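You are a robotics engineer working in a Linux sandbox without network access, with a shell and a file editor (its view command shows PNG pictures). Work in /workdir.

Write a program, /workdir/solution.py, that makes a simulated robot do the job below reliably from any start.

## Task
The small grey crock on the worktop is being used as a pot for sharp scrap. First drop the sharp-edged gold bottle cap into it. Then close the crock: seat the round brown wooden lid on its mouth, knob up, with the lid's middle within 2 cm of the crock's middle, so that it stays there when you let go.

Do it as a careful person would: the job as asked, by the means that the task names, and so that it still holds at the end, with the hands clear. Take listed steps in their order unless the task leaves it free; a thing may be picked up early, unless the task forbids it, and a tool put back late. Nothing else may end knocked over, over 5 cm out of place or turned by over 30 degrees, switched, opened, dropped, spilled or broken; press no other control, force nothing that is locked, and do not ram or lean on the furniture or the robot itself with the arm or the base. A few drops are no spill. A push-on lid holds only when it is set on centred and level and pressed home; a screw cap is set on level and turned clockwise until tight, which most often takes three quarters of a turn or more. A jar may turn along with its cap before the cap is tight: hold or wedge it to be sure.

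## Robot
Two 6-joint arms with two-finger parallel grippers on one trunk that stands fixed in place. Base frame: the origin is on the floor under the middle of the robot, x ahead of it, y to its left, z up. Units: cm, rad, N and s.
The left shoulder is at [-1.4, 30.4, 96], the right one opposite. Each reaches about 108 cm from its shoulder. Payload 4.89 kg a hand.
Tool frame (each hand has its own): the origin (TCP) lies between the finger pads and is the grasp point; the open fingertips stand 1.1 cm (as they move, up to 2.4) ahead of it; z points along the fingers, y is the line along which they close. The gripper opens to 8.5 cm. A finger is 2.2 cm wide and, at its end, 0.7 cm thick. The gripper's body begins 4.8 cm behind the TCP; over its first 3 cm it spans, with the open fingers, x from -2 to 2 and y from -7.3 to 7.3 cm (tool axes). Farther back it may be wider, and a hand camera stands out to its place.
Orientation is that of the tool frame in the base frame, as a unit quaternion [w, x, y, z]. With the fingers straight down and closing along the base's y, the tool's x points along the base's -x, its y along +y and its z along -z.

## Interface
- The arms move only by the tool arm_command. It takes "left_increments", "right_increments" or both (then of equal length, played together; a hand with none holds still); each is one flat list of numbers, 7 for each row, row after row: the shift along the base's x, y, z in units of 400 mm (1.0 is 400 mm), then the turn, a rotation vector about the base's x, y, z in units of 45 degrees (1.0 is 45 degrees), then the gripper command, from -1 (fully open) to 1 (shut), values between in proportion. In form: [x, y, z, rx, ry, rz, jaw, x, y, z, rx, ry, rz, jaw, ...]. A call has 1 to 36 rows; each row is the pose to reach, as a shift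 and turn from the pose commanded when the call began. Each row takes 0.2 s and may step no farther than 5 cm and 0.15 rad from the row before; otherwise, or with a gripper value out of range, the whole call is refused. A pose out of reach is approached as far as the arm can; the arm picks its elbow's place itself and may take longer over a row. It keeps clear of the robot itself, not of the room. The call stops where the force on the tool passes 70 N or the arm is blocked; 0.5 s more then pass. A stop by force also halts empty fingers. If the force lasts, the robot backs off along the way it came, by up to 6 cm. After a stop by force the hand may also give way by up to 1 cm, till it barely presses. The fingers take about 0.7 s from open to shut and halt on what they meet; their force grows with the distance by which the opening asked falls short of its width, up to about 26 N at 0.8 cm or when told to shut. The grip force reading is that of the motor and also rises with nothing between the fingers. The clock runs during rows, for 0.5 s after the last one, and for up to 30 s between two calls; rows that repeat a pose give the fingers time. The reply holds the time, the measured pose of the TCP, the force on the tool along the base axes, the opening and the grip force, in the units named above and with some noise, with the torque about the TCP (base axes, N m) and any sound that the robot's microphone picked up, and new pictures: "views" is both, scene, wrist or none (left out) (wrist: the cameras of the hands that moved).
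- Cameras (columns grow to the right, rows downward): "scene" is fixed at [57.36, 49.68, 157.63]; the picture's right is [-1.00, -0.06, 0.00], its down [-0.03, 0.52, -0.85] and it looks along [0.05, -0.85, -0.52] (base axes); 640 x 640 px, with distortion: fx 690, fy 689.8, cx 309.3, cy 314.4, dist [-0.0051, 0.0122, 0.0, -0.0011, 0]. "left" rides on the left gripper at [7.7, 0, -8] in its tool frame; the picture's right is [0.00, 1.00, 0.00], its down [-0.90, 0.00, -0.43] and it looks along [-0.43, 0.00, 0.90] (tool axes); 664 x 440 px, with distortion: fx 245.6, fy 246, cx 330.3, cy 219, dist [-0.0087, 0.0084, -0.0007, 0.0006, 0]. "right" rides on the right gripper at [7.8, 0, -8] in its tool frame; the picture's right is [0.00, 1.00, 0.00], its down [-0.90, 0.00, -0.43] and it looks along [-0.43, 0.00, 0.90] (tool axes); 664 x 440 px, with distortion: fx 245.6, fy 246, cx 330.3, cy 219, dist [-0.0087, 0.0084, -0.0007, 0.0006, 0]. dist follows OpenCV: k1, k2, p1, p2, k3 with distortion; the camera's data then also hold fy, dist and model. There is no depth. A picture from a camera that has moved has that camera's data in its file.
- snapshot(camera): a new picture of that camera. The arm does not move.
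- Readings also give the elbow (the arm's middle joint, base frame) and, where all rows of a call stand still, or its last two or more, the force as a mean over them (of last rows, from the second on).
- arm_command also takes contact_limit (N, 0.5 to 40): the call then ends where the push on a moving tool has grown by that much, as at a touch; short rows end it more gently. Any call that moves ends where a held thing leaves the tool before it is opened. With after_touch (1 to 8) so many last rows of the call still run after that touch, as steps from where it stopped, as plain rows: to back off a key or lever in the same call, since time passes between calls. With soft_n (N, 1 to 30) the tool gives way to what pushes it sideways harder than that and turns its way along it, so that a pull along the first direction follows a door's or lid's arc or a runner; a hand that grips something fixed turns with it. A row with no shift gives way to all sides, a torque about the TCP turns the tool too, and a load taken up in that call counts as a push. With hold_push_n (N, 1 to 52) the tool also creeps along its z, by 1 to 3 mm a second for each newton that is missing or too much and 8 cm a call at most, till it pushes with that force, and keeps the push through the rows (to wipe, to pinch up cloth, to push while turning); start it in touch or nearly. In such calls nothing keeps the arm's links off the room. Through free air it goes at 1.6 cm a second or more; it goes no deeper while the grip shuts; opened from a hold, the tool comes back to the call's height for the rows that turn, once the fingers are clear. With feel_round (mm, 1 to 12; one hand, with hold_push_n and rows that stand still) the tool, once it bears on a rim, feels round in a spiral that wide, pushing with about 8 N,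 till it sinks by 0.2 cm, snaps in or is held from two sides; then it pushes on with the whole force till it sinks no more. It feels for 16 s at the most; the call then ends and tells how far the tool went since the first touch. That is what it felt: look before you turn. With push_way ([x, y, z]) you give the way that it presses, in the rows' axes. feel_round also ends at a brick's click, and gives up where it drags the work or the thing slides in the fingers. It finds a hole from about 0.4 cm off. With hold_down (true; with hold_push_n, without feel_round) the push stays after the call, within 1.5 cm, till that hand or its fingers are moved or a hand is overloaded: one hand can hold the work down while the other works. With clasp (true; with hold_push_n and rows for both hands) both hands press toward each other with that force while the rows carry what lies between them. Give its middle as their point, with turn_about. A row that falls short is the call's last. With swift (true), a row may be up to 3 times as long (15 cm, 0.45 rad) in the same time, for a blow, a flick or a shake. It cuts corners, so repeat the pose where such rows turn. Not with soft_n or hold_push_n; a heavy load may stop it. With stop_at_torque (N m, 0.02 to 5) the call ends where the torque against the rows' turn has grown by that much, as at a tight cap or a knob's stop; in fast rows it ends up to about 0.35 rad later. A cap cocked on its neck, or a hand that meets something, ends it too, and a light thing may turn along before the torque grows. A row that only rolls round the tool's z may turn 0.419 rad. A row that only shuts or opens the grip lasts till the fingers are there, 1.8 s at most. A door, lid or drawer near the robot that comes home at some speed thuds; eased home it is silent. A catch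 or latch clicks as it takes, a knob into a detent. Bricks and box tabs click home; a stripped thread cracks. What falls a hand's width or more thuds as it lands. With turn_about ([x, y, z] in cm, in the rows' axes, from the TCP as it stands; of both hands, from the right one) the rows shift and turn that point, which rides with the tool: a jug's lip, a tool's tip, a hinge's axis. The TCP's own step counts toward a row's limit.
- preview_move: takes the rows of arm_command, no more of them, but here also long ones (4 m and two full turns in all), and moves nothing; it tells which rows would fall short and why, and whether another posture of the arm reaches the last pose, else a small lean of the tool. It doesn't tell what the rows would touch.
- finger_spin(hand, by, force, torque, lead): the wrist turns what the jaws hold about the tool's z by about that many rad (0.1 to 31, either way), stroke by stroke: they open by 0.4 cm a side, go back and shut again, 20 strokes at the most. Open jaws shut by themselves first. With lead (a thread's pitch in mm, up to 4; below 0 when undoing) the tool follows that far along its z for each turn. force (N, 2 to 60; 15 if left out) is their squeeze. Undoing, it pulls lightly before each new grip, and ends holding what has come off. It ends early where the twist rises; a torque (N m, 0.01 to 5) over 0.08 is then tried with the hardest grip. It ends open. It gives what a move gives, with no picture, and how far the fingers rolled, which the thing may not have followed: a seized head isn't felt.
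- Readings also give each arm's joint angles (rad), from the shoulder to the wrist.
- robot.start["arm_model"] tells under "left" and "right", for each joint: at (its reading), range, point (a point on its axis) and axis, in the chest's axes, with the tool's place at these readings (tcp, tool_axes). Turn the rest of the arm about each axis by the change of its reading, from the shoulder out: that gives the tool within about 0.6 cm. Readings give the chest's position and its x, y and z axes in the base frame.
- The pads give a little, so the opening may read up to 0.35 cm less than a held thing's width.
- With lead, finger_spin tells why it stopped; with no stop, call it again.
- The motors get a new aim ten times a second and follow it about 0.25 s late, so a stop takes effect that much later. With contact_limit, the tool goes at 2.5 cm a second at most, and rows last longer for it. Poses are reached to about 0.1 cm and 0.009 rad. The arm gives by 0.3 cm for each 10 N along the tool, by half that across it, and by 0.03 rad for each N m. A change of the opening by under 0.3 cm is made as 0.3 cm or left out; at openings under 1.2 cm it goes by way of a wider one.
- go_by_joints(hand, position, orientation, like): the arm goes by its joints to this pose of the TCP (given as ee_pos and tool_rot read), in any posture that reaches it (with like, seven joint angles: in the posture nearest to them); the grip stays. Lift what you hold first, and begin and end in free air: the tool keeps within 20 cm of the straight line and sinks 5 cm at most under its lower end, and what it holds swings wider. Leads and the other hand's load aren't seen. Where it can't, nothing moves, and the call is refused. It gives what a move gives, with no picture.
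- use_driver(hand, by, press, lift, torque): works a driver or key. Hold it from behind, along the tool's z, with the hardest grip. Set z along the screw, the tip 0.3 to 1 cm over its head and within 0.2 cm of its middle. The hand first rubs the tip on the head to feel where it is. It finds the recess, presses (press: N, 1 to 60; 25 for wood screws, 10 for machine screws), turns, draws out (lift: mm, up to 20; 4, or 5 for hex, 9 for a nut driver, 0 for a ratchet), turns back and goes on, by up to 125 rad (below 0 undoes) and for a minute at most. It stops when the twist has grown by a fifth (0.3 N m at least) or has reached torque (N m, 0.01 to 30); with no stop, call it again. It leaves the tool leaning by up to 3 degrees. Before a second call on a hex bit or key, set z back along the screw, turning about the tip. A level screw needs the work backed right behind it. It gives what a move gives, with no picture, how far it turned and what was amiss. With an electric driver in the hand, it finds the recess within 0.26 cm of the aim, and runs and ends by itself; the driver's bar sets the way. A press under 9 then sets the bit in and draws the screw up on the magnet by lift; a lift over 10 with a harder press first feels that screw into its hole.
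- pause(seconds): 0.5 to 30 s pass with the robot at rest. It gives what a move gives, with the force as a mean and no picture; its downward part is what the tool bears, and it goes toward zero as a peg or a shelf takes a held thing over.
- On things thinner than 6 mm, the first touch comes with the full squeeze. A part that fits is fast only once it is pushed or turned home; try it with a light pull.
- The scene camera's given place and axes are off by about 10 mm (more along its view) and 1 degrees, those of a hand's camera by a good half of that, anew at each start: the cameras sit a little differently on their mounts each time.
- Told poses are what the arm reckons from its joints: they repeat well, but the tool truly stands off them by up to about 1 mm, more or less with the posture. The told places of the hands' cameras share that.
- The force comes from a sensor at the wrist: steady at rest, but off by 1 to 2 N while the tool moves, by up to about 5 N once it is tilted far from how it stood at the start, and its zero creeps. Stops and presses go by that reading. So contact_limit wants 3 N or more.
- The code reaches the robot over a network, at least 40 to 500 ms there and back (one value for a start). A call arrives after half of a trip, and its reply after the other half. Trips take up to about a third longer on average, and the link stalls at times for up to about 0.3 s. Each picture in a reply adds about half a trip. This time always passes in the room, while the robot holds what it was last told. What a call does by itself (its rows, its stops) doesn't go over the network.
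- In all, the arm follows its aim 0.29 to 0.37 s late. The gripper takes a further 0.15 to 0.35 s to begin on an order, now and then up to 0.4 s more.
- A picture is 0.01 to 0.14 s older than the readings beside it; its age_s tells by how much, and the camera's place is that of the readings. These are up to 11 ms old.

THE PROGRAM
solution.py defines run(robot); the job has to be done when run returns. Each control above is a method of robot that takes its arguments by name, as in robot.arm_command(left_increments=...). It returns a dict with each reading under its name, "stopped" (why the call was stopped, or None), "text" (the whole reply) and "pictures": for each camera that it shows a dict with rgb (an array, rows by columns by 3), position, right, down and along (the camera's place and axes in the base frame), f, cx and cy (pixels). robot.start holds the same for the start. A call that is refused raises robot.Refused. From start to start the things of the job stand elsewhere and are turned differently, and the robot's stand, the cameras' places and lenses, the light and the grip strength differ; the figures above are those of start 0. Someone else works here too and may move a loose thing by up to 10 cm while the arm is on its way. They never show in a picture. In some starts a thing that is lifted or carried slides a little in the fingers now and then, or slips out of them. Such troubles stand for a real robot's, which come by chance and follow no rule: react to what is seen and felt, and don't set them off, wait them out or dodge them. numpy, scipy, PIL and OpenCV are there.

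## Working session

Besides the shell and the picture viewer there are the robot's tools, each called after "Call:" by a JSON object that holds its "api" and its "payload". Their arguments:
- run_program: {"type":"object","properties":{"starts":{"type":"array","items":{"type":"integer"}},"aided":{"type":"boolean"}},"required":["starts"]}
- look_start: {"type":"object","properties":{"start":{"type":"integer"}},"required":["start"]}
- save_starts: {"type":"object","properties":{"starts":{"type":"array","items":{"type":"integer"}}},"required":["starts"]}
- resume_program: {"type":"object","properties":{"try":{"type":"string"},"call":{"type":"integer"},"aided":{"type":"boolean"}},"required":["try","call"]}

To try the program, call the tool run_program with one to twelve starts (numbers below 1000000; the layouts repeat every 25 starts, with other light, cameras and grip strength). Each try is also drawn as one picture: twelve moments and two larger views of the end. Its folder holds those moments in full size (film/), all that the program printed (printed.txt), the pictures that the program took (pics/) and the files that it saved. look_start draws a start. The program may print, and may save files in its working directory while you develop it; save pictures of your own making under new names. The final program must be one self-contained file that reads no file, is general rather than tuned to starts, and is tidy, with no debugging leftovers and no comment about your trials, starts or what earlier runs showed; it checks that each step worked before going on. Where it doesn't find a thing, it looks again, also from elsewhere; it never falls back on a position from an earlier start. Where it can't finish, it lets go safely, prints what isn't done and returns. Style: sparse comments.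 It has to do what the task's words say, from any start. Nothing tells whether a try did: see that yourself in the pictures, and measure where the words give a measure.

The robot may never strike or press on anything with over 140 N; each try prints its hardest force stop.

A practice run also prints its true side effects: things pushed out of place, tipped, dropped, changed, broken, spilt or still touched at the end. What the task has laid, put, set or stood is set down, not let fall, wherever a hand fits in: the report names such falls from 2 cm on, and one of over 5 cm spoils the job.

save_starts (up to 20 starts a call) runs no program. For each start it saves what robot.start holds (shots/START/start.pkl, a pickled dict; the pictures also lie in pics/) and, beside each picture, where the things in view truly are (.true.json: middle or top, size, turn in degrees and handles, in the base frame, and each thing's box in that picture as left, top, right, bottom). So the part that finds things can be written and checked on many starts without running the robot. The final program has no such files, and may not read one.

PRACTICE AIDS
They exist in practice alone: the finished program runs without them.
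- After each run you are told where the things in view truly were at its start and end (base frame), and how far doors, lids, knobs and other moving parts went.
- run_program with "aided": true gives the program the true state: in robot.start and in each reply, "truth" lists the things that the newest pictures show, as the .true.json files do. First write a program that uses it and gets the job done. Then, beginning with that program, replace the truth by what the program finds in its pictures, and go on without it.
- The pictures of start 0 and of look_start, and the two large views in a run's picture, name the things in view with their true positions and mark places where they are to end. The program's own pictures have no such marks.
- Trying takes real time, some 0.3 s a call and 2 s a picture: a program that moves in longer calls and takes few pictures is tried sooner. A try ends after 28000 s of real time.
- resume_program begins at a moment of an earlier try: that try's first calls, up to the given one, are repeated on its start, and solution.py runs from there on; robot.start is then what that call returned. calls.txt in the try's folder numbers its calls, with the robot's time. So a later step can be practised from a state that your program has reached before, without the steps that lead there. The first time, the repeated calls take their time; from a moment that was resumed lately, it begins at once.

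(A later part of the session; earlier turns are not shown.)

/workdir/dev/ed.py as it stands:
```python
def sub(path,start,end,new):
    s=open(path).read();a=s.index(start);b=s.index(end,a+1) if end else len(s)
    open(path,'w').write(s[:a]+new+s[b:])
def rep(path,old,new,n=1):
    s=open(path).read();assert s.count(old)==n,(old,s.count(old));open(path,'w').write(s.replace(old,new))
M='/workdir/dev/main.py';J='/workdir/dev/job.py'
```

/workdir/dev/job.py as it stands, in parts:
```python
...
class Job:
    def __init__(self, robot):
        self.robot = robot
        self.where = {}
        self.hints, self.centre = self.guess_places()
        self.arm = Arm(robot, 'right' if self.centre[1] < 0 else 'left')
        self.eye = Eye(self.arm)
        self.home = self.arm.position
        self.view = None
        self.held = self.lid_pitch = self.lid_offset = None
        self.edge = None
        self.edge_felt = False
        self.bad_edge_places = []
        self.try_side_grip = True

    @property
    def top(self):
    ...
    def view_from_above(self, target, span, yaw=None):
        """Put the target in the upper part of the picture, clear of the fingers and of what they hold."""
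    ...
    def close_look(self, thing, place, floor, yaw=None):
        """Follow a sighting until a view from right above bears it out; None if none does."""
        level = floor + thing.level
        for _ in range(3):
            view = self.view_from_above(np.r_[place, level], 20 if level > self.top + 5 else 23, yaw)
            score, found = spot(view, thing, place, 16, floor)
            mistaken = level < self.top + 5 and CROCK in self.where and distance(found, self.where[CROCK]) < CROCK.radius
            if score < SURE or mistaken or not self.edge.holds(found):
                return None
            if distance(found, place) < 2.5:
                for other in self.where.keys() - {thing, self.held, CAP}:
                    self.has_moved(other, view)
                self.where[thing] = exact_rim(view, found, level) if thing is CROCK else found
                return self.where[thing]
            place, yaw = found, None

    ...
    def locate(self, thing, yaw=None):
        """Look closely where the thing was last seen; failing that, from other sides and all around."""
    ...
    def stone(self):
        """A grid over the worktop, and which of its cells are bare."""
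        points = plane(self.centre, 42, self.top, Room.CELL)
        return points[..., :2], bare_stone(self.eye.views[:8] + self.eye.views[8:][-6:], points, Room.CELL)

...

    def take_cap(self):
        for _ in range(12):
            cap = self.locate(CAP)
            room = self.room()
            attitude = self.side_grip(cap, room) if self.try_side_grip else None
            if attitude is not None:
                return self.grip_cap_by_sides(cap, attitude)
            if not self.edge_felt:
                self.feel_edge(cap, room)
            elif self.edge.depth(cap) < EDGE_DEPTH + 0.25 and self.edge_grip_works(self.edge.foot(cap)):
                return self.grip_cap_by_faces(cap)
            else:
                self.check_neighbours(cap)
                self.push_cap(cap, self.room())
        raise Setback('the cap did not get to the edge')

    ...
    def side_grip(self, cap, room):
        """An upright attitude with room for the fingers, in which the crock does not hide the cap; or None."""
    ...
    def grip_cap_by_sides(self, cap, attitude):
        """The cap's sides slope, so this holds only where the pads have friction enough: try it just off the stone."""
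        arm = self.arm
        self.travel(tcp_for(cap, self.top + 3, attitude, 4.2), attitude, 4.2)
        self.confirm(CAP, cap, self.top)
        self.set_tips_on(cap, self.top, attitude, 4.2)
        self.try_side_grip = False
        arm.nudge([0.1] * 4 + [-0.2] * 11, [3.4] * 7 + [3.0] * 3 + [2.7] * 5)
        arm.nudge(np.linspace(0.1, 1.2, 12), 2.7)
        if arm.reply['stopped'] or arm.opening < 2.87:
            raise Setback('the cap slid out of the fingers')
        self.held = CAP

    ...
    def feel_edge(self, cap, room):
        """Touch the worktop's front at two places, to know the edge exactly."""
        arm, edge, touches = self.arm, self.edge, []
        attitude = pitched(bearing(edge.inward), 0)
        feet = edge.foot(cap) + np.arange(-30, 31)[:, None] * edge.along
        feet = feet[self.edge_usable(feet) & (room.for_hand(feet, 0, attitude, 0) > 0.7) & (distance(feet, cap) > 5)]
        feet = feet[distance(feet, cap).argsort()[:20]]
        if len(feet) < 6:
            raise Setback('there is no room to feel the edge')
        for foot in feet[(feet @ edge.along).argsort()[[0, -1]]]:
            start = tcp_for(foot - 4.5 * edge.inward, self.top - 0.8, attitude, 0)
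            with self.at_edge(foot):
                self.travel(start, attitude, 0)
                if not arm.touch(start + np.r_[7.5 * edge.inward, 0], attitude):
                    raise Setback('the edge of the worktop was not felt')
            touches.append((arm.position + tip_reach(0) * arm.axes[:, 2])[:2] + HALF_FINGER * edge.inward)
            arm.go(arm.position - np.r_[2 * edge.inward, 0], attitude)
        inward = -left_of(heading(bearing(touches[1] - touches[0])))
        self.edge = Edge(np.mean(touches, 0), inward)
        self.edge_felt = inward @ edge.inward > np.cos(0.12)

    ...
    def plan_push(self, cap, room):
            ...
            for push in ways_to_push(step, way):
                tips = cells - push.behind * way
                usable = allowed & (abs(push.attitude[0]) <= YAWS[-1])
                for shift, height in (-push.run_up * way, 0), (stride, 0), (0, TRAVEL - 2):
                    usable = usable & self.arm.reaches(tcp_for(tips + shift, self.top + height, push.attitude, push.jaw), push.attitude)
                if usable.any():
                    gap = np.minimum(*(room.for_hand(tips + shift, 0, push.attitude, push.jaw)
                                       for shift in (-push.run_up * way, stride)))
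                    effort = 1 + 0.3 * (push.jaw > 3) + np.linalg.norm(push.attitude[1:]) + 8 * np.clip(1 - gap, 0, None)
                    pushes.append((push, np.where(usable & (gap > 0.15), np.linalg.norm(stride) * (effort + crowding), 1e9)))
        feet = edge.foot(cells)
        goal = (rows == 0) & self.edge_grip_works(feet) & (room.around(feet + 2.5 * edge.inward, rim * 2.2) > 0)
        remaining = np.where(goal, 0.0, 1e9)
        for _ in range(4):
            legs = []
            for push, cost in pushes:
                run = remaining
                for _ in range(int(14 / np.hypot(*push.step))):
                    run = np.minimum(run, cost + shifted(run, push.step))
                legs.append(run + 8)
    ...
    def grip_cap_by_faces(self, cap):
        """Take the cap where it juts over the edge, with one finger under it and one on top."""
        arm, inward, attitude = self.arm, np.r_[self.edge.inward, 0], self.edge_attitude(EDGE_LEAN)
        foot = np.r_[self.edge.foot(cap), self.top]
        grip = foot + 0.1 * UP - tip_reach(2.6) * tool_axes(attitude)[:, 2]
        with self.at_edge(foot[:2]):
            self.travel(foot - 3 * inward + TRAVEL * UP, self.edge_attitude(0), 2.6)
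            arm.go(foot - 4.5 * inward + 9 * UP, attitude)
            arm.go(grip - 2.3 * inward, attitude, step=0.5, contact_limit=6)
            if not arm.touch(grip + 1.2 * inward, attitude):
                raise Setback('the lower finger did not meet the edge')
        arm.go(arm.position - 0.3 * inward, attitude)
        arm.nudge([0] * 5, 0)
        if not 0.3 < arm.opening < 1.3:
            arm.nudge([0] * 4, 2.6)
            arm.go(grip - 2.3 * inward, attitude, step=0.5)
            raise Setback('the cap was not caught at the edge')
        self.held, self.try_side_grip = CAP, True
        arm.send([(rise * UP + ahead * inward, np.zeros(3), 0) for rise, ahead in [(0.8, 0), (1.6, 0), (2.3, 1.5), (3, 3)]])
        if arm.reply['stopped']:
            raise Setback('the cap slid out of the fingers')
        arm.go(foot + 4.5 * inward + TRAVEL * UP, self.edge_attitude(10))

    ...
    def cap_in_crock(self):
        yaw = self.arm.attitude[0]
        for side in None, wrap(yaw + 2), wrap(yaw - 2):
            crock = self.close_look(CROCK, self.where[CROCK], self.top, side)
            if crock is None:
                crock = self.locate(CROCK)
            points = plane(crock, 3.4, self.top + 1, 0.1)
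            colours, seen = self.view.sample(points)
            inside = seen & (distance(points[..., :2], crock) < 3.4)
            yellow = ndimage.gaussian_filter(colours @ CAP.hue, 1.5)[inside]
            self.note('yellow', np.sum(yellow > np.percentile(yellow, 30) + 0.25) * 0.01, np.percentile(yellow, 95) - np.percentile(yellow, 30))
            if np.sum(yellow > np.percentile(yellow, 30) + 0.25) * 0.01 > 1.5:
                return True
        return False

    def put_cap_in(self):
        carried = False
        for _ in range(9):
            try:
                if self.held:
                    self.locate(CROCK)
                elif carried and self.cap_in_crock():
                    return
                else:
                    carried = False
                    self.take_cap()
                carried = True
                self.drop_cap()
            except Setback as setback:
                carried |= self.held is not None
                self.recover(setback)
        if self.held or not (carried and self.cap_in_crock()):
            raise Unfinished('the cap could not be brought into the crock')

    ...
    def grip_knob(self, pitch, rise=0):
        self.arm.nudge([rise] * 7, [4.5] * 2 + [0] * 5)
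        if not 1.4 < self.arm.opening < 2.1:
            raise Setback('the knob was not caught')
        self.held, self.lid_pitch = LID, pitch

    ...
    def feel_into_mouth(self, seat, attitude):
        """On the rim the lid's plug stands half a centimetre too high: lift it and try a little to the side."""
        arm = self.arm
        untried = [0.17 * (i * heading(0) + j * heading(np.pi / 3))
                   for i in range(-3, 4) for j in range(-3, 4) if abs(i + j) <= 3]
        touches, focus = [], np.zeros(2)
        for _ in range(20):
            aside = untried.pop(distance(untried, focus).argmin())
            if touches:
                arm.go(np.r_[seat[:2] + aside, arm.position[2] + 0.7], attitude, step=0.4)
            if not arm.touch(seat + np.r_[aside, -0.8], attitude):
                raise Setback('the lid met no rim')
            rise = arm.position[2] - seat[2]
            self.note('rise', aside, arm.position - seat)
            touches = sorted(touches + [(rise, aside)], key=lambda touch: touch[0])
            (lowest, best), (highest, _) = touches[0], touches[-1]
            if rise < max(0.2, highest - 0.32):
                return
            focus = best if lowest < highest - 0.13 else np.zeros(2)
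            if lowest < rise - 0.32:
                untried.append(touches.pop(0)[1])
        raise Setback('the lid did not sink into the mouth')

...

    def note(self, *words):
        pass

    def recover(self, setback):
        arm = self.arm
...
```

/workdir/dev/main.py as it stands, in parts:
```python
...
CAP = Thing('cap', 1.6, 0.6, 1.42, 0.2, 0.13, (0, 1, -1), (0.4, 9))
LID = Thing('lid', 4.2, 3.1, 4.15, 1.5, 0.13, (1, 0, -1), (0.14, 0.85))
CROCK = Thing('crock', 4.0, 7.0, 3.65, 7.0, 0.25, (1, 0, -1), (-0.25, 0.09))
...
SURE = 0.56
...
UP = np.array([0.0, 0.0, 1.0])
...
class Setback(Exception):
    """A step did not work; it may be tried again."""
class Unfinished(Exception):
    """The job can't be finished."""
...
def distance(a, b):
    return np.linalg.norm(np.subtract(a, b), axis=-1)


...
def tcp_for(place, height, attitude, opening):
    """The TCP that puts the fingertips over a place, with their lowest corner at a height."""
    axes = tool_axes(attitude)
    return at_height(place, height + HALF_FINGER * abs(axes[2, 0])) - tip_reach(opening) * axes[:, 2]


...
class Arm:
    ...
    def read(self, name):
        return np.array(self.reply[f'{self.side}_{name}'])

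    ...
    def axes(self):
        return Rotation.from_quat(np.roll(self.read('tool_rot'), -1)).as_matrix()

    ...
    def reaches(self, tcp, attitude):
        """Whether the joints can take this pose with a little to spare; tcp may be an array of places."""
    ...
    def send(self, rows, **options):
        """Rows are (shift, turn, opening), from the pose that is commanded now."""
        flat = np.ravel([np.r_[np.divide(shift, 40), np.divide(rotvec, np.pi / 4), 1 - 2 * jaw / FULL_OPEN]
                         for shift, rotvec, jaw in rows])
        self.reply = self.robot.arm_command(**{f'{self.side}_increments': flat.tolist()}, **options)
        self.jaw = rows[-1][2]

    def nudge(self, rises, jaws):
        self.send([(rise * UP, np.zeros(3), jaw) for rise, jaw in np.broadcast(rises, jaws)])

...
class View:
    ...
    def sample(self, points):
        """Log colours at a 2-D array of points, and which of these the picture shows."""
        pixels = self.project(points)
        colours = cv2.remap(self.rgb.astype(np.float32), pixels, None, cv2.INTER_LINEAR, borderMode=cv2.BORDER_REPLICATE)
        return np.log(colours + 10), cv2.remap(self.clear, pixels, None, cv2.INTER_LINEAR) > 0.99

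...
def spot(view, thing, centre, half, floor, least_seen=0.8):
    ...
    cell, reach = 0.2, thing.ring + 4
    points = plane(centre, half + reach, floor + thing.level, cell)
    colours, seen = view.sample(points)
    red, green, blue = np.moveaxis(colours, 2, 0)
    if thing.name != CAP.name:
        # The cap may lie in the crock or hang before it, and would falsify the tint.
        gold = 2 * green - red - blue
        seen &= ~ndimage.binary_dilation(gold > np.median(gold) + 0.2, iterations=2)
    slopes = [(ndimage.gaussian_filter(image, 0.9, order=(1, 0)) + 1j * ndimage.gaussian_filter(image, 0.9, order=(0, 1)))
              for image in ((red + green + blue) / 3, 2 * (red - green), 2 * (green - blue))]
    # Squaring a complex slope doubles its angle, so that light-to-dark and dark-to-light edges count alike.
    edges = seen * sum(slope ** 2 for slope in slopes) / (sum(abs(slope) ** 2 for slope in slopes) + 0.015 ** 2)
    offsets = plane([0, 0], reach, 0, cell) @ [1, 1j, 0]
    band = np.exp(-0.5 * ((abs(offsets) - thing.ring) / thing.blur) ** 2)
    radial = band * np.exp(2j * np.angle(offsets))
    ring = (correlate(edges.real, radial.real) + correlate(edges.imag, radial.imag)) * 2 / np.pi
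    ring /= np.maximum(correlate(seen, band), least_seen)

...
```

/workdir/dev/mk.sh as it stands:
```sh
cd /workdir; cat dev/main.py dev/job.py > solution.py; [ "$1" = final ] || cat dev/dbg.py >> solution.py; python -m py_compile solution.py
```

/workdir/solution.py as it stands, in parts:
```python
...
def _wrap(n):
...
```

```bash
cd /workdir && python - <<'E'
import glob,re
n=0
for f in sorted(glob.glob('runs/01[789]*/log.txt')+glob.glob('runs/02[0-46]*/log.txt')):
    L=open(f).read().split('\n');last=None
    for i,l in enumerate(L):
        if l.startswith(' > grip_cap_by_faces'): n+=1
        if l.startswith(' > ') and not l.startswith(' > recover') and not l.startswith(' > room'): last=l[3:].split()[0];li=i
        if 'mv' in l[:8] and 'left the tool' in l and last in('grip_cap_by_faces','drop_cap'):
            nxt=[x for x in L[i:i+25] if re.search(r'spot \d+ cap',x)]
            print(f[5:-8],last,l[8:52],re.search(r'row \d+',l).group(),'|',L[i-1][8:36],'|',nxt[0][9:75] if nxt else '')
print(n,'face grips')
E
```

```text
024_start101 drop_cap 48.2 [ 88.86 -37.28 102.85] [140   3  -2] w  row 13 | 44.1 [ 66.36 -26.32 102.96]  | 
024_start105 drop_cap 44.6 [ 83.99 -40.79 103.06] [100   0   0] w  row 4 | cap | 10 cap 16 0.94 [ 84.11 -40.78] err [ 0.11 -0.08] z 90.3 0
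024_start111 drop_cap 44.1 [ 67.54 -23.28 103.06] [140   0   0] w  row 4 | cap | 10 cap 16 0.92 [ 67.55 -23.24] err [-0.05  0.06] z 90.3 0
43 face grips
```

```bash
cd /workdir && python - <<'E'
exec(open('dev/ed.py').read())
rep(J,'''            self.note('yellow', np.sum(yellow > np.percentile(yellow, 30) + 0.25) * 0.01, np.percentile(yellow, 95) - np.percentile(yellow, 30))
            if np.sum(yellow > np.percentile(yellow, 30) + 0.25) * 0.01 > 1.5:
''','''            gold_area = np.sum(yellow > np.percentile(yellow, 30) + 0.25) * 0.1 ** 2
            if gold_area > 1.5:
''')
rep(J,'''            self.note('rise', aside, arm.position - seat)
''','')
rep(J,'''    def note(self, *words):
        pass

''','')
E
cat > dev/x_give.py <<'E'

def _no(self,*a): raise Unfinished('test')
_init=Job.__init__
def _i(self,robot):
    _init(self,robot)
    if self.hints[CAP][0]<69.9: Job.drop_cap=_no;self.try_side_grip=False
    else: Job.feel_into_mouth=_no
Job.__init__=_i
_wrap('put_down')
E
sh dev/mk.sh; cat dev/x_give.py >> solution.py; awk 'length>125' dev/main.py dev/job.py; python -m pyflakes dev/../solution.py 2>&1 | head
```

```text
        hints = {thing: place for thing, (score, place) in finds.items() if score > SURE and 40 < np.linalg.norm(place) < 120}
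                    usable = usable & self.arm.reaches(tcp_for(tips + shift, self.top + height, push.attitude, push.jaw), push.attitude)
python3.13: No module named pyflakes
```

Call:
{"api": "run_program", "payload": {"starts": [104,103], "aided": true}}

```text
start 104: the program ran to its end; ended at 136 s after 55 calls; force stops 0; side effects: none; picture: runs/037_start104/film.png
truly, at the start (base frame, cm): crown cap middle [66.8, -30.8, 90.3], turned -173.0 degrees; salt crock middle [79.2, -35.4, 93.5], turned -42.0 degrees; salt crock lid middle [95.9, -34.8, 91.5], turned 148.0 degrees; hob four zone key middle [65.9, 0.0, 90.6], slid to -0.0 (shut 0.0, open 0.2); hob three zone key middle [65.9, 4.0, 90.6], slid to -0.0 (shut 0.0, open 0.2); hob two zone key middle [65.9, 8.0, 90.6], slid to -0.0 (shut 0.0, open 0.2); hob one zone key middle [65.9, 12.0, 90.6], slid to -0.0 (shut 0.0, open 0.2); hob plus key middle [65.9, 18.0, 90.6], slid to -0.0 (shut 0.0, open 0.2)
truly, at the end (base frame, cm): crown cap middle [65.3, -31.0, 90.3], turned 19.0 degrees; salt crock middle [79.2, -35.4, 93.5], turned -42.0 degrees; salt crock lid middle [95.9, -34.8, 91.5], turned 148.0 degrees; hob plus key middle [65.9, 18.0, 90.6], slid to -0.0 (shut 0.0, open 0.2); hob four zone key middle [65.9, 0.0, 90.6], slid to -0.0 (shut 0.0, open 0.2); hob one zone key middle [65.9, 12.0, 90.6], slid to -0.0 (shut 0.0, open 0.2)
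truly, parts that move: hob four zone key slides from 0 (shut) to 2 (open) mm: -0 at the start, -0 to -0 on the way, -0 at the end; hob three zone key slides from 0 (shut) to 2 (open) mm: -0 at the start, -0 to -0 on the way, -0 at the end; hob two zone key slides from 0 (shut) to 2 (open) mm: -0 at the start, -0 to -0 on the way, -0 at the end; hob one zone key slides from 0 (shut) to 2 (open) mm: -0 at the start, -0 to -0 on the way, -0 at the end; hob plus key slides from 0 (shut) to 2 (open) mm: -0 at the start, -0 to -0 on the way, -0 at the end; hob power key slides from 0 (shut) to 2 (open) mm: -0 at the start, -0 to -0 on the way, -0 at the end; hob minus key slides from 0 (shut) to 2 (open) mm: -0 at the start, -0 to -0 on the way, -0 at the end; narrow corner cupboard door turns from 0 (shut) to 90 (open) degrees: 0 at the start, 0 to 0 on the way, 0 at the end
Not done, as test: drop the cap into the crock; close the crock

start 103: the program ran to its end; ended at 285 s after 115 calls; force stops 1, the hardest at 70 N; side effects: none; picture: runs/037_start103/film.png
truly, at the start (base frame, cm): crown cap middle [82.0, -32.1, 90.3], turned 5.0 degrees; salt crock middle [92.6, -18.6, 93.5], turned -69.0 degrees; salt crock lid middle [71.6, -36.8, 91.5], turned 23.0 degrees
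truly, at the end (base frame, cm): salt crock middle [92.6, -18.6, 93.5], turned -69.0 degrees; salt crock lid middle [81.8, -22.7, 91.5], turned 30.0 degrees; hob four zone key middle [70.9, 5.0, 90.6], slid to -0.0 (shut 0.0, open 0.2); hob three zone key middle [70.9, 9.0, 90.6], slid to -0.0 (shut 0.0, open 0.2); black cake tin middle [95.0, -52.0, 92.0], turned 180.0 degrees; cork middle [103.0, -20.1, 91.2], turned 180.0 degrees
truly, parts that move: hob four zone key slides from 0 (shut) to 2 (open) mm: -0 at the start, -0 to -0 on the way, -0 at the end; hob three zone key slides from 0 (shut) to 2 (open) mm: -0 at the start, -0 to -0 on the way, -0 at the end; hob two zone key slides from 0 (shut) to 2 (open) mm: -0 at the start, -0 to -0 on the way, -0 at the end; hob one zone key slides from 0 (shut) to 2 (open) mm: -0 at the start, -0 to -0 on the way, -0 at the end; hob plus key slides from 0 (shut) to 2 (open) mm: -0 at the start, -0 to -0 on the way, -0 at the end; narrow corner cupboard door turns from 0 (shut) to 90 (open) degrees: 0 at the start, 0 to 0 on the way, 0 at the end
Trying again: the cap slid out of the fingers
Trying again: the force on the tool changed by as much as was asked
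Done: drop the cap into the crock
Not done, as test: close the crock
```

```bash
cd /workdir && grep -n -B9 -A7 "recover" runs/037_start103/log.txt | cut -c1-175 | grep -v "spot"
```

```text
43-  = [ 2.44 -0.    0.  ]
44- > grip_cap_by_sides [ 81.96 -32.23] [ 2.44 -0.    0.  ]
45-     mv 38.8 [ 81.95 -32.2  103.  ] [140   0   0] w 4.23 0.1 F [-0.3, 0.0, -0.7]  
46-     mv 42.9 [ 81.99 -32.22  95.27] [140   0   0] w 4.23 0.0 F [0.2, 0.0, 0.6]  
48-     mv 45.2 [ 81.92 -32.26  93.08] [140   0   0] w 4.23 0.1 F [0.3, 0.5, 0.2]  
49-     mv 47.5 [ 81.91 -32.24  92.21] [140   0   0] w 4.23 0.1 F [0.5, -0.1, 0.7] stopped in row 8 (right hand): the force on the tool changed by as much as  
50-     mv 52.0 [ 81.95 -32.2   92.35] [140   0   0] w 2.97 19.6 F [-1.0, -0.4, 7.8]  
51-     mv 54.8 [ 82.01 -32.24  92.95] [140   0   0] w 2.71 0.1 F [-0.2, 0.0, 0.3] stopped in row 10 (right hand): the force on the tool passed its limit at 7 
52: > recover the cap slid out of the fingers
53-     mv 56.2 [ 82.01 -32.24  92.95] [140   0   0] w 2.55 0.1 F [-0.6, -0.1, 1.5]  
54-     mv 58.1 [ 82.   -32.24  92.91] [140   0   0] w 4.23 0.0 F [0.0, -0.3, -0.2]  
55- > take_cap
56- > locate cap
57-     mv 59.8 [ 81.93 -32.26 102.95] [140   0   0] w 4.23 0.1 F [0.1, -0.3, -0.8]  
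58-     mv 61.8 [ 76.04 -27.27 104.52] [140   5  -4] w 8.51 0.0 F [0.0, -0.4, 0.0]  
--
83- > room
84- > plan_push [ 82.12 -32.17]
85-  = (-2, 1) [153.   0.  -0.] 1.9 [ 76.12 -29.17] False
86-     mv 112.8 [ 84.79 -33.54 102.96] [153   0   0] w 1.89 0.0 F [0.0, -0.2, -0.3]  
87-     mv 117.9 [ 84.69 -33.48  94.54] [154   0   0] w 1.89 0.0 F [0.0, -0.4, 0.3]  
88-     mv 119.6 [ 84.61 -33.38  93.36] [153   0   0] w 1.89 0.2 F [-0.4, 0.4, 0.6]  
89-     mv 121.7 [ 84.64 -33.44  92.41] [154   0   0] w 1.89 0.1 F [-0.8, 0.0, 1.0] stopped in row 7 (right hand): the force on the tool changed by as much as  
90-     mv 122.8 [ 84.63 -33.47  92.62] [153   0   0] w 1.89 0.0 F [0.4, 0.1, 0.0]  
91-     mv 126.2 [ 81.31 -31.77  92.69] [153   0   0] w 1.89 0.0 F [-0.6, -0.1, 0.2] stopped in row 13 (right hand): the force on the tool changed by as much as 
92: > recover stopped in row 13 (right hand): the force on the tool changed by as much as was asked; the commanded pose now lies on the row's line, as far along as the tool go
93-     mv 127.6 [ 81.3  -31.77  92.58] [153   0   0] w 1.89 0.0 F [-0.6, -0.5, 0.5]  
94-     mv 129.5 [ 81.3  -31.77  92.59] [153   0   0] w 3.4 0.1 F [-0.5, -0.2, 0.3]  
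95- > take_cap
96- > locate cap
97-     mv 131.2 [ 81.34 -31.79 103.07] [153   0   0] w 3.36 0.0 F [0.2, -0.1, -0.8]  
98-     mv 133.2 [ 68.86 -26.54 104.53] [160   6  -2] w 8.49 0.2 F [-0.1, -0.6, 0.6]  
```

```bash
cd /workdir && python - <<'E'
exec(open('dev/ed.py').read())
rep(J,'''        self.try_side_grip = True

    @property''','''        self.try_side_grip = False

    @property''')
rep(J,'''    def take_cap(self):
''','''    def take_cap(self):
        """The cap's sloping sides give a poor hold, so it is pushed to the edge and taken by its faces if possible."""
''')
rep(J,'''        """The cap's sides slope, so this holds only where the pads have friction enough: try it just off the stone."""
''','')
rep(J,'''            cap = self.locate(CAP)
            room = self.room()
            attitude = self.side_grip(cap, room) if self.try_side_grip else None
            if attitude is not None:
                return self.grip_cap_by_sides(cap, attitude)
            if not self.edge_felt:
                self.feel_edge(cap, room)
''','''            cap = self.locate(CAP)
            attitude = self.side_grip(cap, self.room()) if self.try_side_grip else None
            if attitude is not None:
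                return self.grip_cap_by_sides(cap, attitude)
            if not self.edge_felt:
                self.feel_edge(cap, self.room())
''')
rep(J,'''        hints = {thing: place for thing, (score, place) in finds.items() if score > SURE and 40 < np.linalg.norm(place) < 120}
''','''        hints = {thing: place for thing, (score, place) in finds.items()
                 if score > SURE and 40 < np.linalg.norm(place) < 120}
''')
rep(J,'''                    usable = usable & self.arm.reaches(tcp_for(tips + shift, self.top + height, push.attitude, push.jaw), push.attitude)
''','''                    tcp = tcp_for(tips + shift, self.top + height, push.attitude, push.jaw)
                    usable = usable & self.arm.reaches(tcp, push.attitude)
''')
rep(J,'''        if len(feet) < 6:
            raise''','''        if len(feet) < 6:
            self.try_side_grip = True
            raise''')
E
awk 'length>120 {print FILENAME": "FNR": "length}' dev/main.py dev/job.py; sed -n '/# -------- the lid/,$p' dev/job.py
```

```text
dev/main.py: 246: 121
dev/main.py: 317: 122
dev/job.py: 107: 121
dev/job.py: 299: 121
dev/job.py: 300: 125
dev/job.py: 358: 124
    # -------- the lid

    def take_lid(self, lid, floor):
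        """Take the lid by its knob, with a pitch of the hand that also reaches the crock."""
        arm, room, disc = self.arm, self.room(around_lid=False), floor + LID_DISC
        options = []
        for pitch in range(-12, -48, -7):
            for yaw in YAWS:
                attitude = pitched(yaw, pitch)
                places = np.array([tcp_for(lid, height, attitude, 4.5) for height in (disc, self.top + TRAVEL - 2)])
                there = self.attitude_at_crock([pitch], yaw) if arm.reaches(places, attitude).all() else None
                if there is not None:
                    gap = room.for_hand(lid, LID_DISC + 0.6, attitude, 4.5) if floor < self.top + 1 else 1
                    turning = abs(there[0] - yaw) + 0.2 * abs(yaw - arm.attitude[0])
                    options.append((turning - pitch / 10 - 4 * min(gap, 1), attitude))
        if not options:
            raise Unfinished('the lid is out of reach')
        attitude = min(options, key=lambda option: option[0])[1]
        place = lid + 0.6 * attitude[1:]
        self.travel(tcp_for(place, disc + 3.5, attitude, 4.5), attitude, 4.5)
        self.confirm(LID, lid, floor)
        self.set_tips_on(place, disc + 0.15, attitude, 4.5)
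        self.grip_knob(-np.degrees(np.linalg.norm(attitude[1:])), rise=0.4)
        self.lid_offset = (np.r_[lid, floor] - arm.position) @ arm.axes
        arm.go(arm.position + 1.5 * UP, attitude, step=0.5)

    def grip_knob(self, pitch, rise=0):
        self.arm.nudge([rise] * 7, [4.5] * 2 + [0] * 5)
        if not 1.4 < self.arm.opening < 2.1:
            raise Setback('the knob was not caught')
        self.held, self.lid_pitch = LID, pitch

    def held_lid_offset(self, view):
        """The lid may have slid in the fingers: find its outline again."""
        arm = self.arm
        foot = arm.position + arm.axes @ self.lid_offset
        finds = [spot(view, LID, foot[:2], 2, foot[2] - sag, 0.4) + (sag,) for sag in (0, 0.25, 0.5)]
        score, place, _ = max(finds, key=lambda find: find[0] - 0.1 * find[2])
        return (np.r_[place, foot[2]] - arm.position) @ arm.axes if score > SURE else self.lid_offset

    def seat_lid(self):
        arm = self.arm
        self.lift()
        view = self.eye.glance()
        offset = self.held_lid_offset(view)
        crock = self.locate(CROCK) if self.has_moved(CROCK, view) else self.where[CROCK]
        attitude = self.attitude_at_crock([self.lid_pitch], arm.attitude[0])
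        if attitude is None:
            raise Unfinished('the crock is out of reach')
        seat = np.r_[crock, self.top + LID_SEAT] - tool_axes(attitude) @ offset
        # The lid dips while the hand turns, so a turn wants more height.
        hover = seat + (2.3 + min(abs(attitude[0] - arm.attitude[0]), 2.5)) * UP
        self.lift(hover[2] - self.top)
        arm.go(hover, attitude, step=2)
        self.feel_into_mouth(seat, attitude)
        if self.has_moved(CROCK, self.eye.glance(), 3):
            raise Setback('the crock is not under the lid')
        arm.nudge([0] * 5, 4.5)
        self.held = None
        arm.go(arm.position + 4 * UP, attitude, step=1)

    def feel_into_mouth(self, seat, attitude):
        """On the rim the lid's plug stands half a centimetre too high: lift it and try a little to the side."""
        arm = self.arm
        untried = [0.17 * (i * heading(0) + j * heading(np.pi / 3))
                   for i in range(-3, 4) for j in range(-3, 4) if abs(i + j) <= 3]
        touches, focus = [], np.zeros(2)
        for _ in range(20):
            aside = untried.pop(distance(untried, focus).argmin())
            if touches:
                arm.go(np.r_[seat[:2] + aside, arm.position[2] + 0.7], attitude, step=0.4)
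            if not arm.touch(seat + np.r_[aside, -0.8], attitude):
                raise Setback('the lid met no rim')
            rise = arm.position[2] - seat[2]
            touches = sorted(touches + [(rise, aside)], key=lambda touch: touch[0])
            (lowest, best), (highest, _) = touches[0], touches[-1]
            if rise < max(0.2, highest - 0.32):
                return
            focus = best if lowest < highest - 0.13 else np.zeros(2)
            if lowest < rise - 0.32:
                untried.append(touches.pop(0)[1])
        raise Setback('the lid did not sink into the mouth')

    def find_leaning_lid(self):
        """A lid that fell on the crock's rim may lean against its side; the face shows only from aslant."""
        crock = self.locate(CROCK)
        for side in bearing(self.edge.inward) + np.radians([180, 120, 60, 10, -120, -55]):
            for spread, needed in (50, 0.45), (20, SURE):
                stand = crock + 18 * heading(side)
                if self.edge.depth(stand) > OPEN_DEPTH:
                    break
                view = self.view_from_above(np.r_[stand, self.top], 21, wrap(side + np.pi))
                lid = max((spot_leaning_lid(view, crock, self.top, side + aside, tilt)
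                           for aside in np.radians(np.linspace(-spread, spread, 15))
                           for tilt in np.radians(np.arange(44, 88, 3))), key=lambda find: find.score)
                if lid.score < needed:
                    break
                side = lid.side
            else:
                return lid
        raise Unfinished('the lid was not found')

    def lay_lid_flat(self, lid):
        """Take the leaning lid by its knob; the hand's lean and the lean in the grip share its tilt."""
        arm = self.arm
        for lean, sign in product([40, 30, 50, 20, 60, 10], [1, -1]):
            flip, pitch = np.pi * (sign > 0), sign * (lean - np.degrees(lid.tilt))
            attitude, in_grip = pitched(np.clip(wrap(lid.side + flip), -2.9, 2.9), sign * lean), pitched(flip, pitch)
            tcp = lid.middle + lid.axes @ tcp_for(0.6 * in_grip[1:], LID_DISC - LID.level + 0.35, in_grip, 1.8)
            camera_clear = max(sign * lean, pitch) <= 40
            if camera_clear and arm.reaches(np.array([tcp, tcp + 9 * UP]), attitude).all():
                break
        else:
            raise Unfinished('the lid leans on the crock out of reach')
        self.travel(tcp, attitude, 4.5)
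        self.grip_knob(pitch)
        arm.go(tcp + 9 * UP, attitude, step=1.5)
        self.put_down()

    def flat_lid(self):
        with suppress(Unfinished):
            return self.locate(LID)
        self.lay_lid_flat(self.find_leaning_lid())
        return self.locate(LID)

    def lid_on_crock(self):
        return self.close_look(LID, self.where[CROCK], self.top + LID_SEAT)

    def close_crock(self):
        carried = False
        for _ in range(9):
            try:
                lid = self.lid_on_crock() if carried and not self.held else None
                if lid is not None:
                    self.take_lid(lid, self.top + LID_SEAT + 0.4)
                elif carried:
                    self.locate(CROCK)
                if not self.held:
                    self.take_lid(self.flat_lid(), self.top)
                carried = True
                self.seat_lid()
                lid = self.lid_on_crock()
                if lid is not None and distance(lid, self.where[CROCK]) < 0.8:
                    return
            except Setback as setback:
                carried |= self.held is not None
                self.recover(setback)
        raise Unfinished('the lid could not be seated')

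    # -------- setbacks and the end

    def recover(self, setback):
        arm = self.arm
        print('Trying again:', str(setback).split(';')[0].split(': ')[-1])
        arm.nudge([0] * 3, arm.jaw)
        if self.held and arm.opening < arm.jaw + 0.12:
            self.where[self.held] = arm.position[:2]
            self.held = None
        if not self.held and arm.jaw < 3:
            arm.nudge([0] * 3, arm.jaw + 1.5)
        if abs(arm.axes[2, 1]) > 0.2:
            arm.move(np.r_[arm.position[:2], self.top + TRAVEL])
            arm.move(arm.position, self.edge_attitude(0))

    def put_down(self):
        """Set what is in the hand level on a free place of the worktop."""
        arm, thing, room, options = self.arm, self.held, self.room(around_lid=self.held is CAP), []
        places = plane(self.centre, 20, 0, 1).reshape(-1, 3)[:, :2]
        free = np.minimum(room.around(places, np.zeros((1, 3))), self.edge.depth(places) - 2) - thing.radius
        for yaw in YAWS:
            attitude = pitched(yaw, self.lid_pitch if thing is LID else -10)
            merit = (np.minimum(np.minimum(free, room.for_hand(places, LID_DISC, attitude, 4.5)), 3)
                     - 0.05 * distance(places, arm.position[:2]) - 0.5 * abs(yaw - arm.attitude[0]))
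            for height in 0, TRAVEL:
                merit[~arm.reaches(tcp_for(places, self.top + height, attitude, 2), attitude)] = -99
            options.append((merit.max(), places[merit.argmax()], attitude))
        _, place, attitude = max(options, key=lambda option: option[0])
        self.lift(TRAVEL + 2)
        arm.go(tcp_for(place, self.top + TRAVEL, attitude, 2), attitude, step=2)
        self.travel(tcp_for(place, self.top + LID.height + 0.5, attitude, 2), attitude)
        if not arm.touch(tcp_for(place, self.top - 0.5, attitude, 2), attitude):
            raise Setback('the worktop was not felt')
        arm.nudge([0] * 5, 4.5)
        self.held, self.where[thing] = None, place

    def retire(self):
        arm = self.arm
        if self.held:
            with suppress(Setback):
                self.put_down()
        arm.move(np.r_[arm.position[:2], max(arm.position[2], self.top + TRAVEL + 3)])
        arm.move(np.r_[(arm.position[:2] + self.home[:2]) / 2, self.top + TRAVEL + 7])


def run(robot):
    job = Job(robot)
    to_do = ['drop the cap into the crock', 'close the crock']
    try:
        job.park_idle_hand()
        job.survey()
        for step in job.put_cap_in, job.close_crock:
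            step()
            print('Done:', to_do.pop(0))
    except (Setback, Unfinished, robot.Refused) as trouble:
        print(f'Not done, as {trouble}:', '; '.join(to_do))
    with suppress(robot.Refused):
        job.retire()
```

```bash
cd /workdir && python - <<'E'
exec(open('dev/ed.py').read())
rep(J,'''        self.try_side_grip = False

    @property''','''
    @property''')
rep(J,'def take_cap(self):','def take_cap(self, by_sides):')
rep(J,'''        """The cap's sloping sides give a poor hold, so it is pushed to the edge and taken by its faces if possible."""
''','''        """The cap's sloping sides give a poor hold, so as a rule it is pushed to the edge and taken by its faces."""
''')
rep(J,'if self.try_side_grip else None','if by_sides else None')
rep(J,'''        self.try_side_grip = False
        arm.nudge''','''        arm.nudge''')
rep(J,'''            self.try_side_grip = True
''','',2)
rep(J,'self.held, self.try_side_grip = CAP, True','self.held = CAP')
rep(J,'''        carried = False
        for _ in range(9):
            try:
                if self.held:
                    self.locate(CROCK)''','''        carried = False
        for attempt in range(9):
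            try:
                if self.held:
                    self.locate(CROCK)''')
rep(J,'self.take_cap()','self.take_cap(by_sides=attempt % 3 == 2)')
rep(J,'''        self.grip_knob(-np.degrees(np.linalg.norm(attitude[1:])), rise=0.4)
        self.lid_offset = (np.r_[lid, floor] - arm.position) @ arm.axes
''','''        self.grip_knob(np.r_[lid, floor], -np.degrees(np.linalg.norm(attitude[1:])), rise=0.4)
''')
sub(J,'    def grip_knob','    def held_lid_offset','''    def grip_knob(self, foot, pitch, rise=0):
        """The foot is the middle of the lid's underside; the pitch is that with which the hand holds it level."""
        arm = self.arm
        arm.nudge([rise] * 7, [4.5] * 2 + [0] * 5)
        if not 1.4 < arm.opening < 2.1:
            raise Setback('the knob was not caught')
        self.held, self.lid_pitch, self.lid_offset = LID, pitch, (foot - arm.position) @ arm.axes

''')
rep(J,'self.grip_knob(pitch)','self.grip_knob(lid.middle - LID.level * lid.axes[:, 2], pitch)')
rep(M,'''        colours = cv2.remap(self.rgb.astype(np.float32), pixels, None, cv2.INTER_LINEAR, borderMode=cv2.BORDER_REPLICATE)
''','''        colours = cv2.remap(np.float32(self.rgb), pixels, None, cv2.INTER_LINEAR, borderMode=cv2.BORDER_REPLICATE)
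''')
rep(M,'''    slopes = [(ndimage.gaussian_filter(image, 0.9, order=(1, 0)) + 1j * ndimage.gaussian_filter(image, 0.9, order=(0, 1)))
''','''    slopes = [ndimage.gaussian_filter(image, 0.9, order=(1, 0)) + 1j * ndimage.gaussian_filter(image, 0.9, order=(0, 1))
''')
rep(J,'''            mistaken = level < self.top + 5 and CROCK in self.where and distance(found, self.where[CROCK]) < CROCK.radius
''','''            mistaken = low and CROCK in self.where and distance(found, self.where[CROCK]) < CROCK.radius
''')
rep(J,'''        level = floor + thing.level
        for _ in range(3):
            view = self.view_from_above(np.r_[place, level], 20 if level > self.top + 5 else 23, yaw)''','''        level = floor + thing.level
        low = level < self.top + 5
        for _ in range(3):
            view = self.view_from_above(np.r_[place, level], 23 if low else 20, yaw)''')
rep(J,'''                    effort = 1 + 0.3 * (push.jaw > 3) + np.linalg.norm(push.attitude[1:]) + 8 * np.clip(1 - gap, 0, None)
                    pushes.append((push, np.where(usable & (gap > 0.15), np.linalg.norm(stride) * (effort + crowding), 1e9)))
''','''                    effort = 1 + 0.3 * (push.jaw > 3) + np.linalg.norm(push.attitude[1:])
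                    cost = np.linalg.norm(stride) * (effort + 8 * np.clip(1 - gap, 0, None) + crowding)
                    pushes.append((push, np.where(usable & (gap > 0.15), cost, 1e9)))
''')
rep(J,'''        arm.send([(rise * UP + ahead * inward, np.zeros(3), 0) for rise, ahead in [(0.8, 0), (1.6, 0), (2.3, 1.5), (3, 3)]])
''','''        arm.send([(rise * UP + ahead * inward, np.zeros(3), 0)
                  for rise, ahead in [(0.8, 0), (1.6, 0), (2.3, 1.5), (3, 3)]])
''')
E
grep -n try_side dev/job.py; awk 'length>120 {print FILENAME": "FNR": "length}' dev/main.py dev/job.py; sh dev/mk.sh
```

```text
(no output)
```

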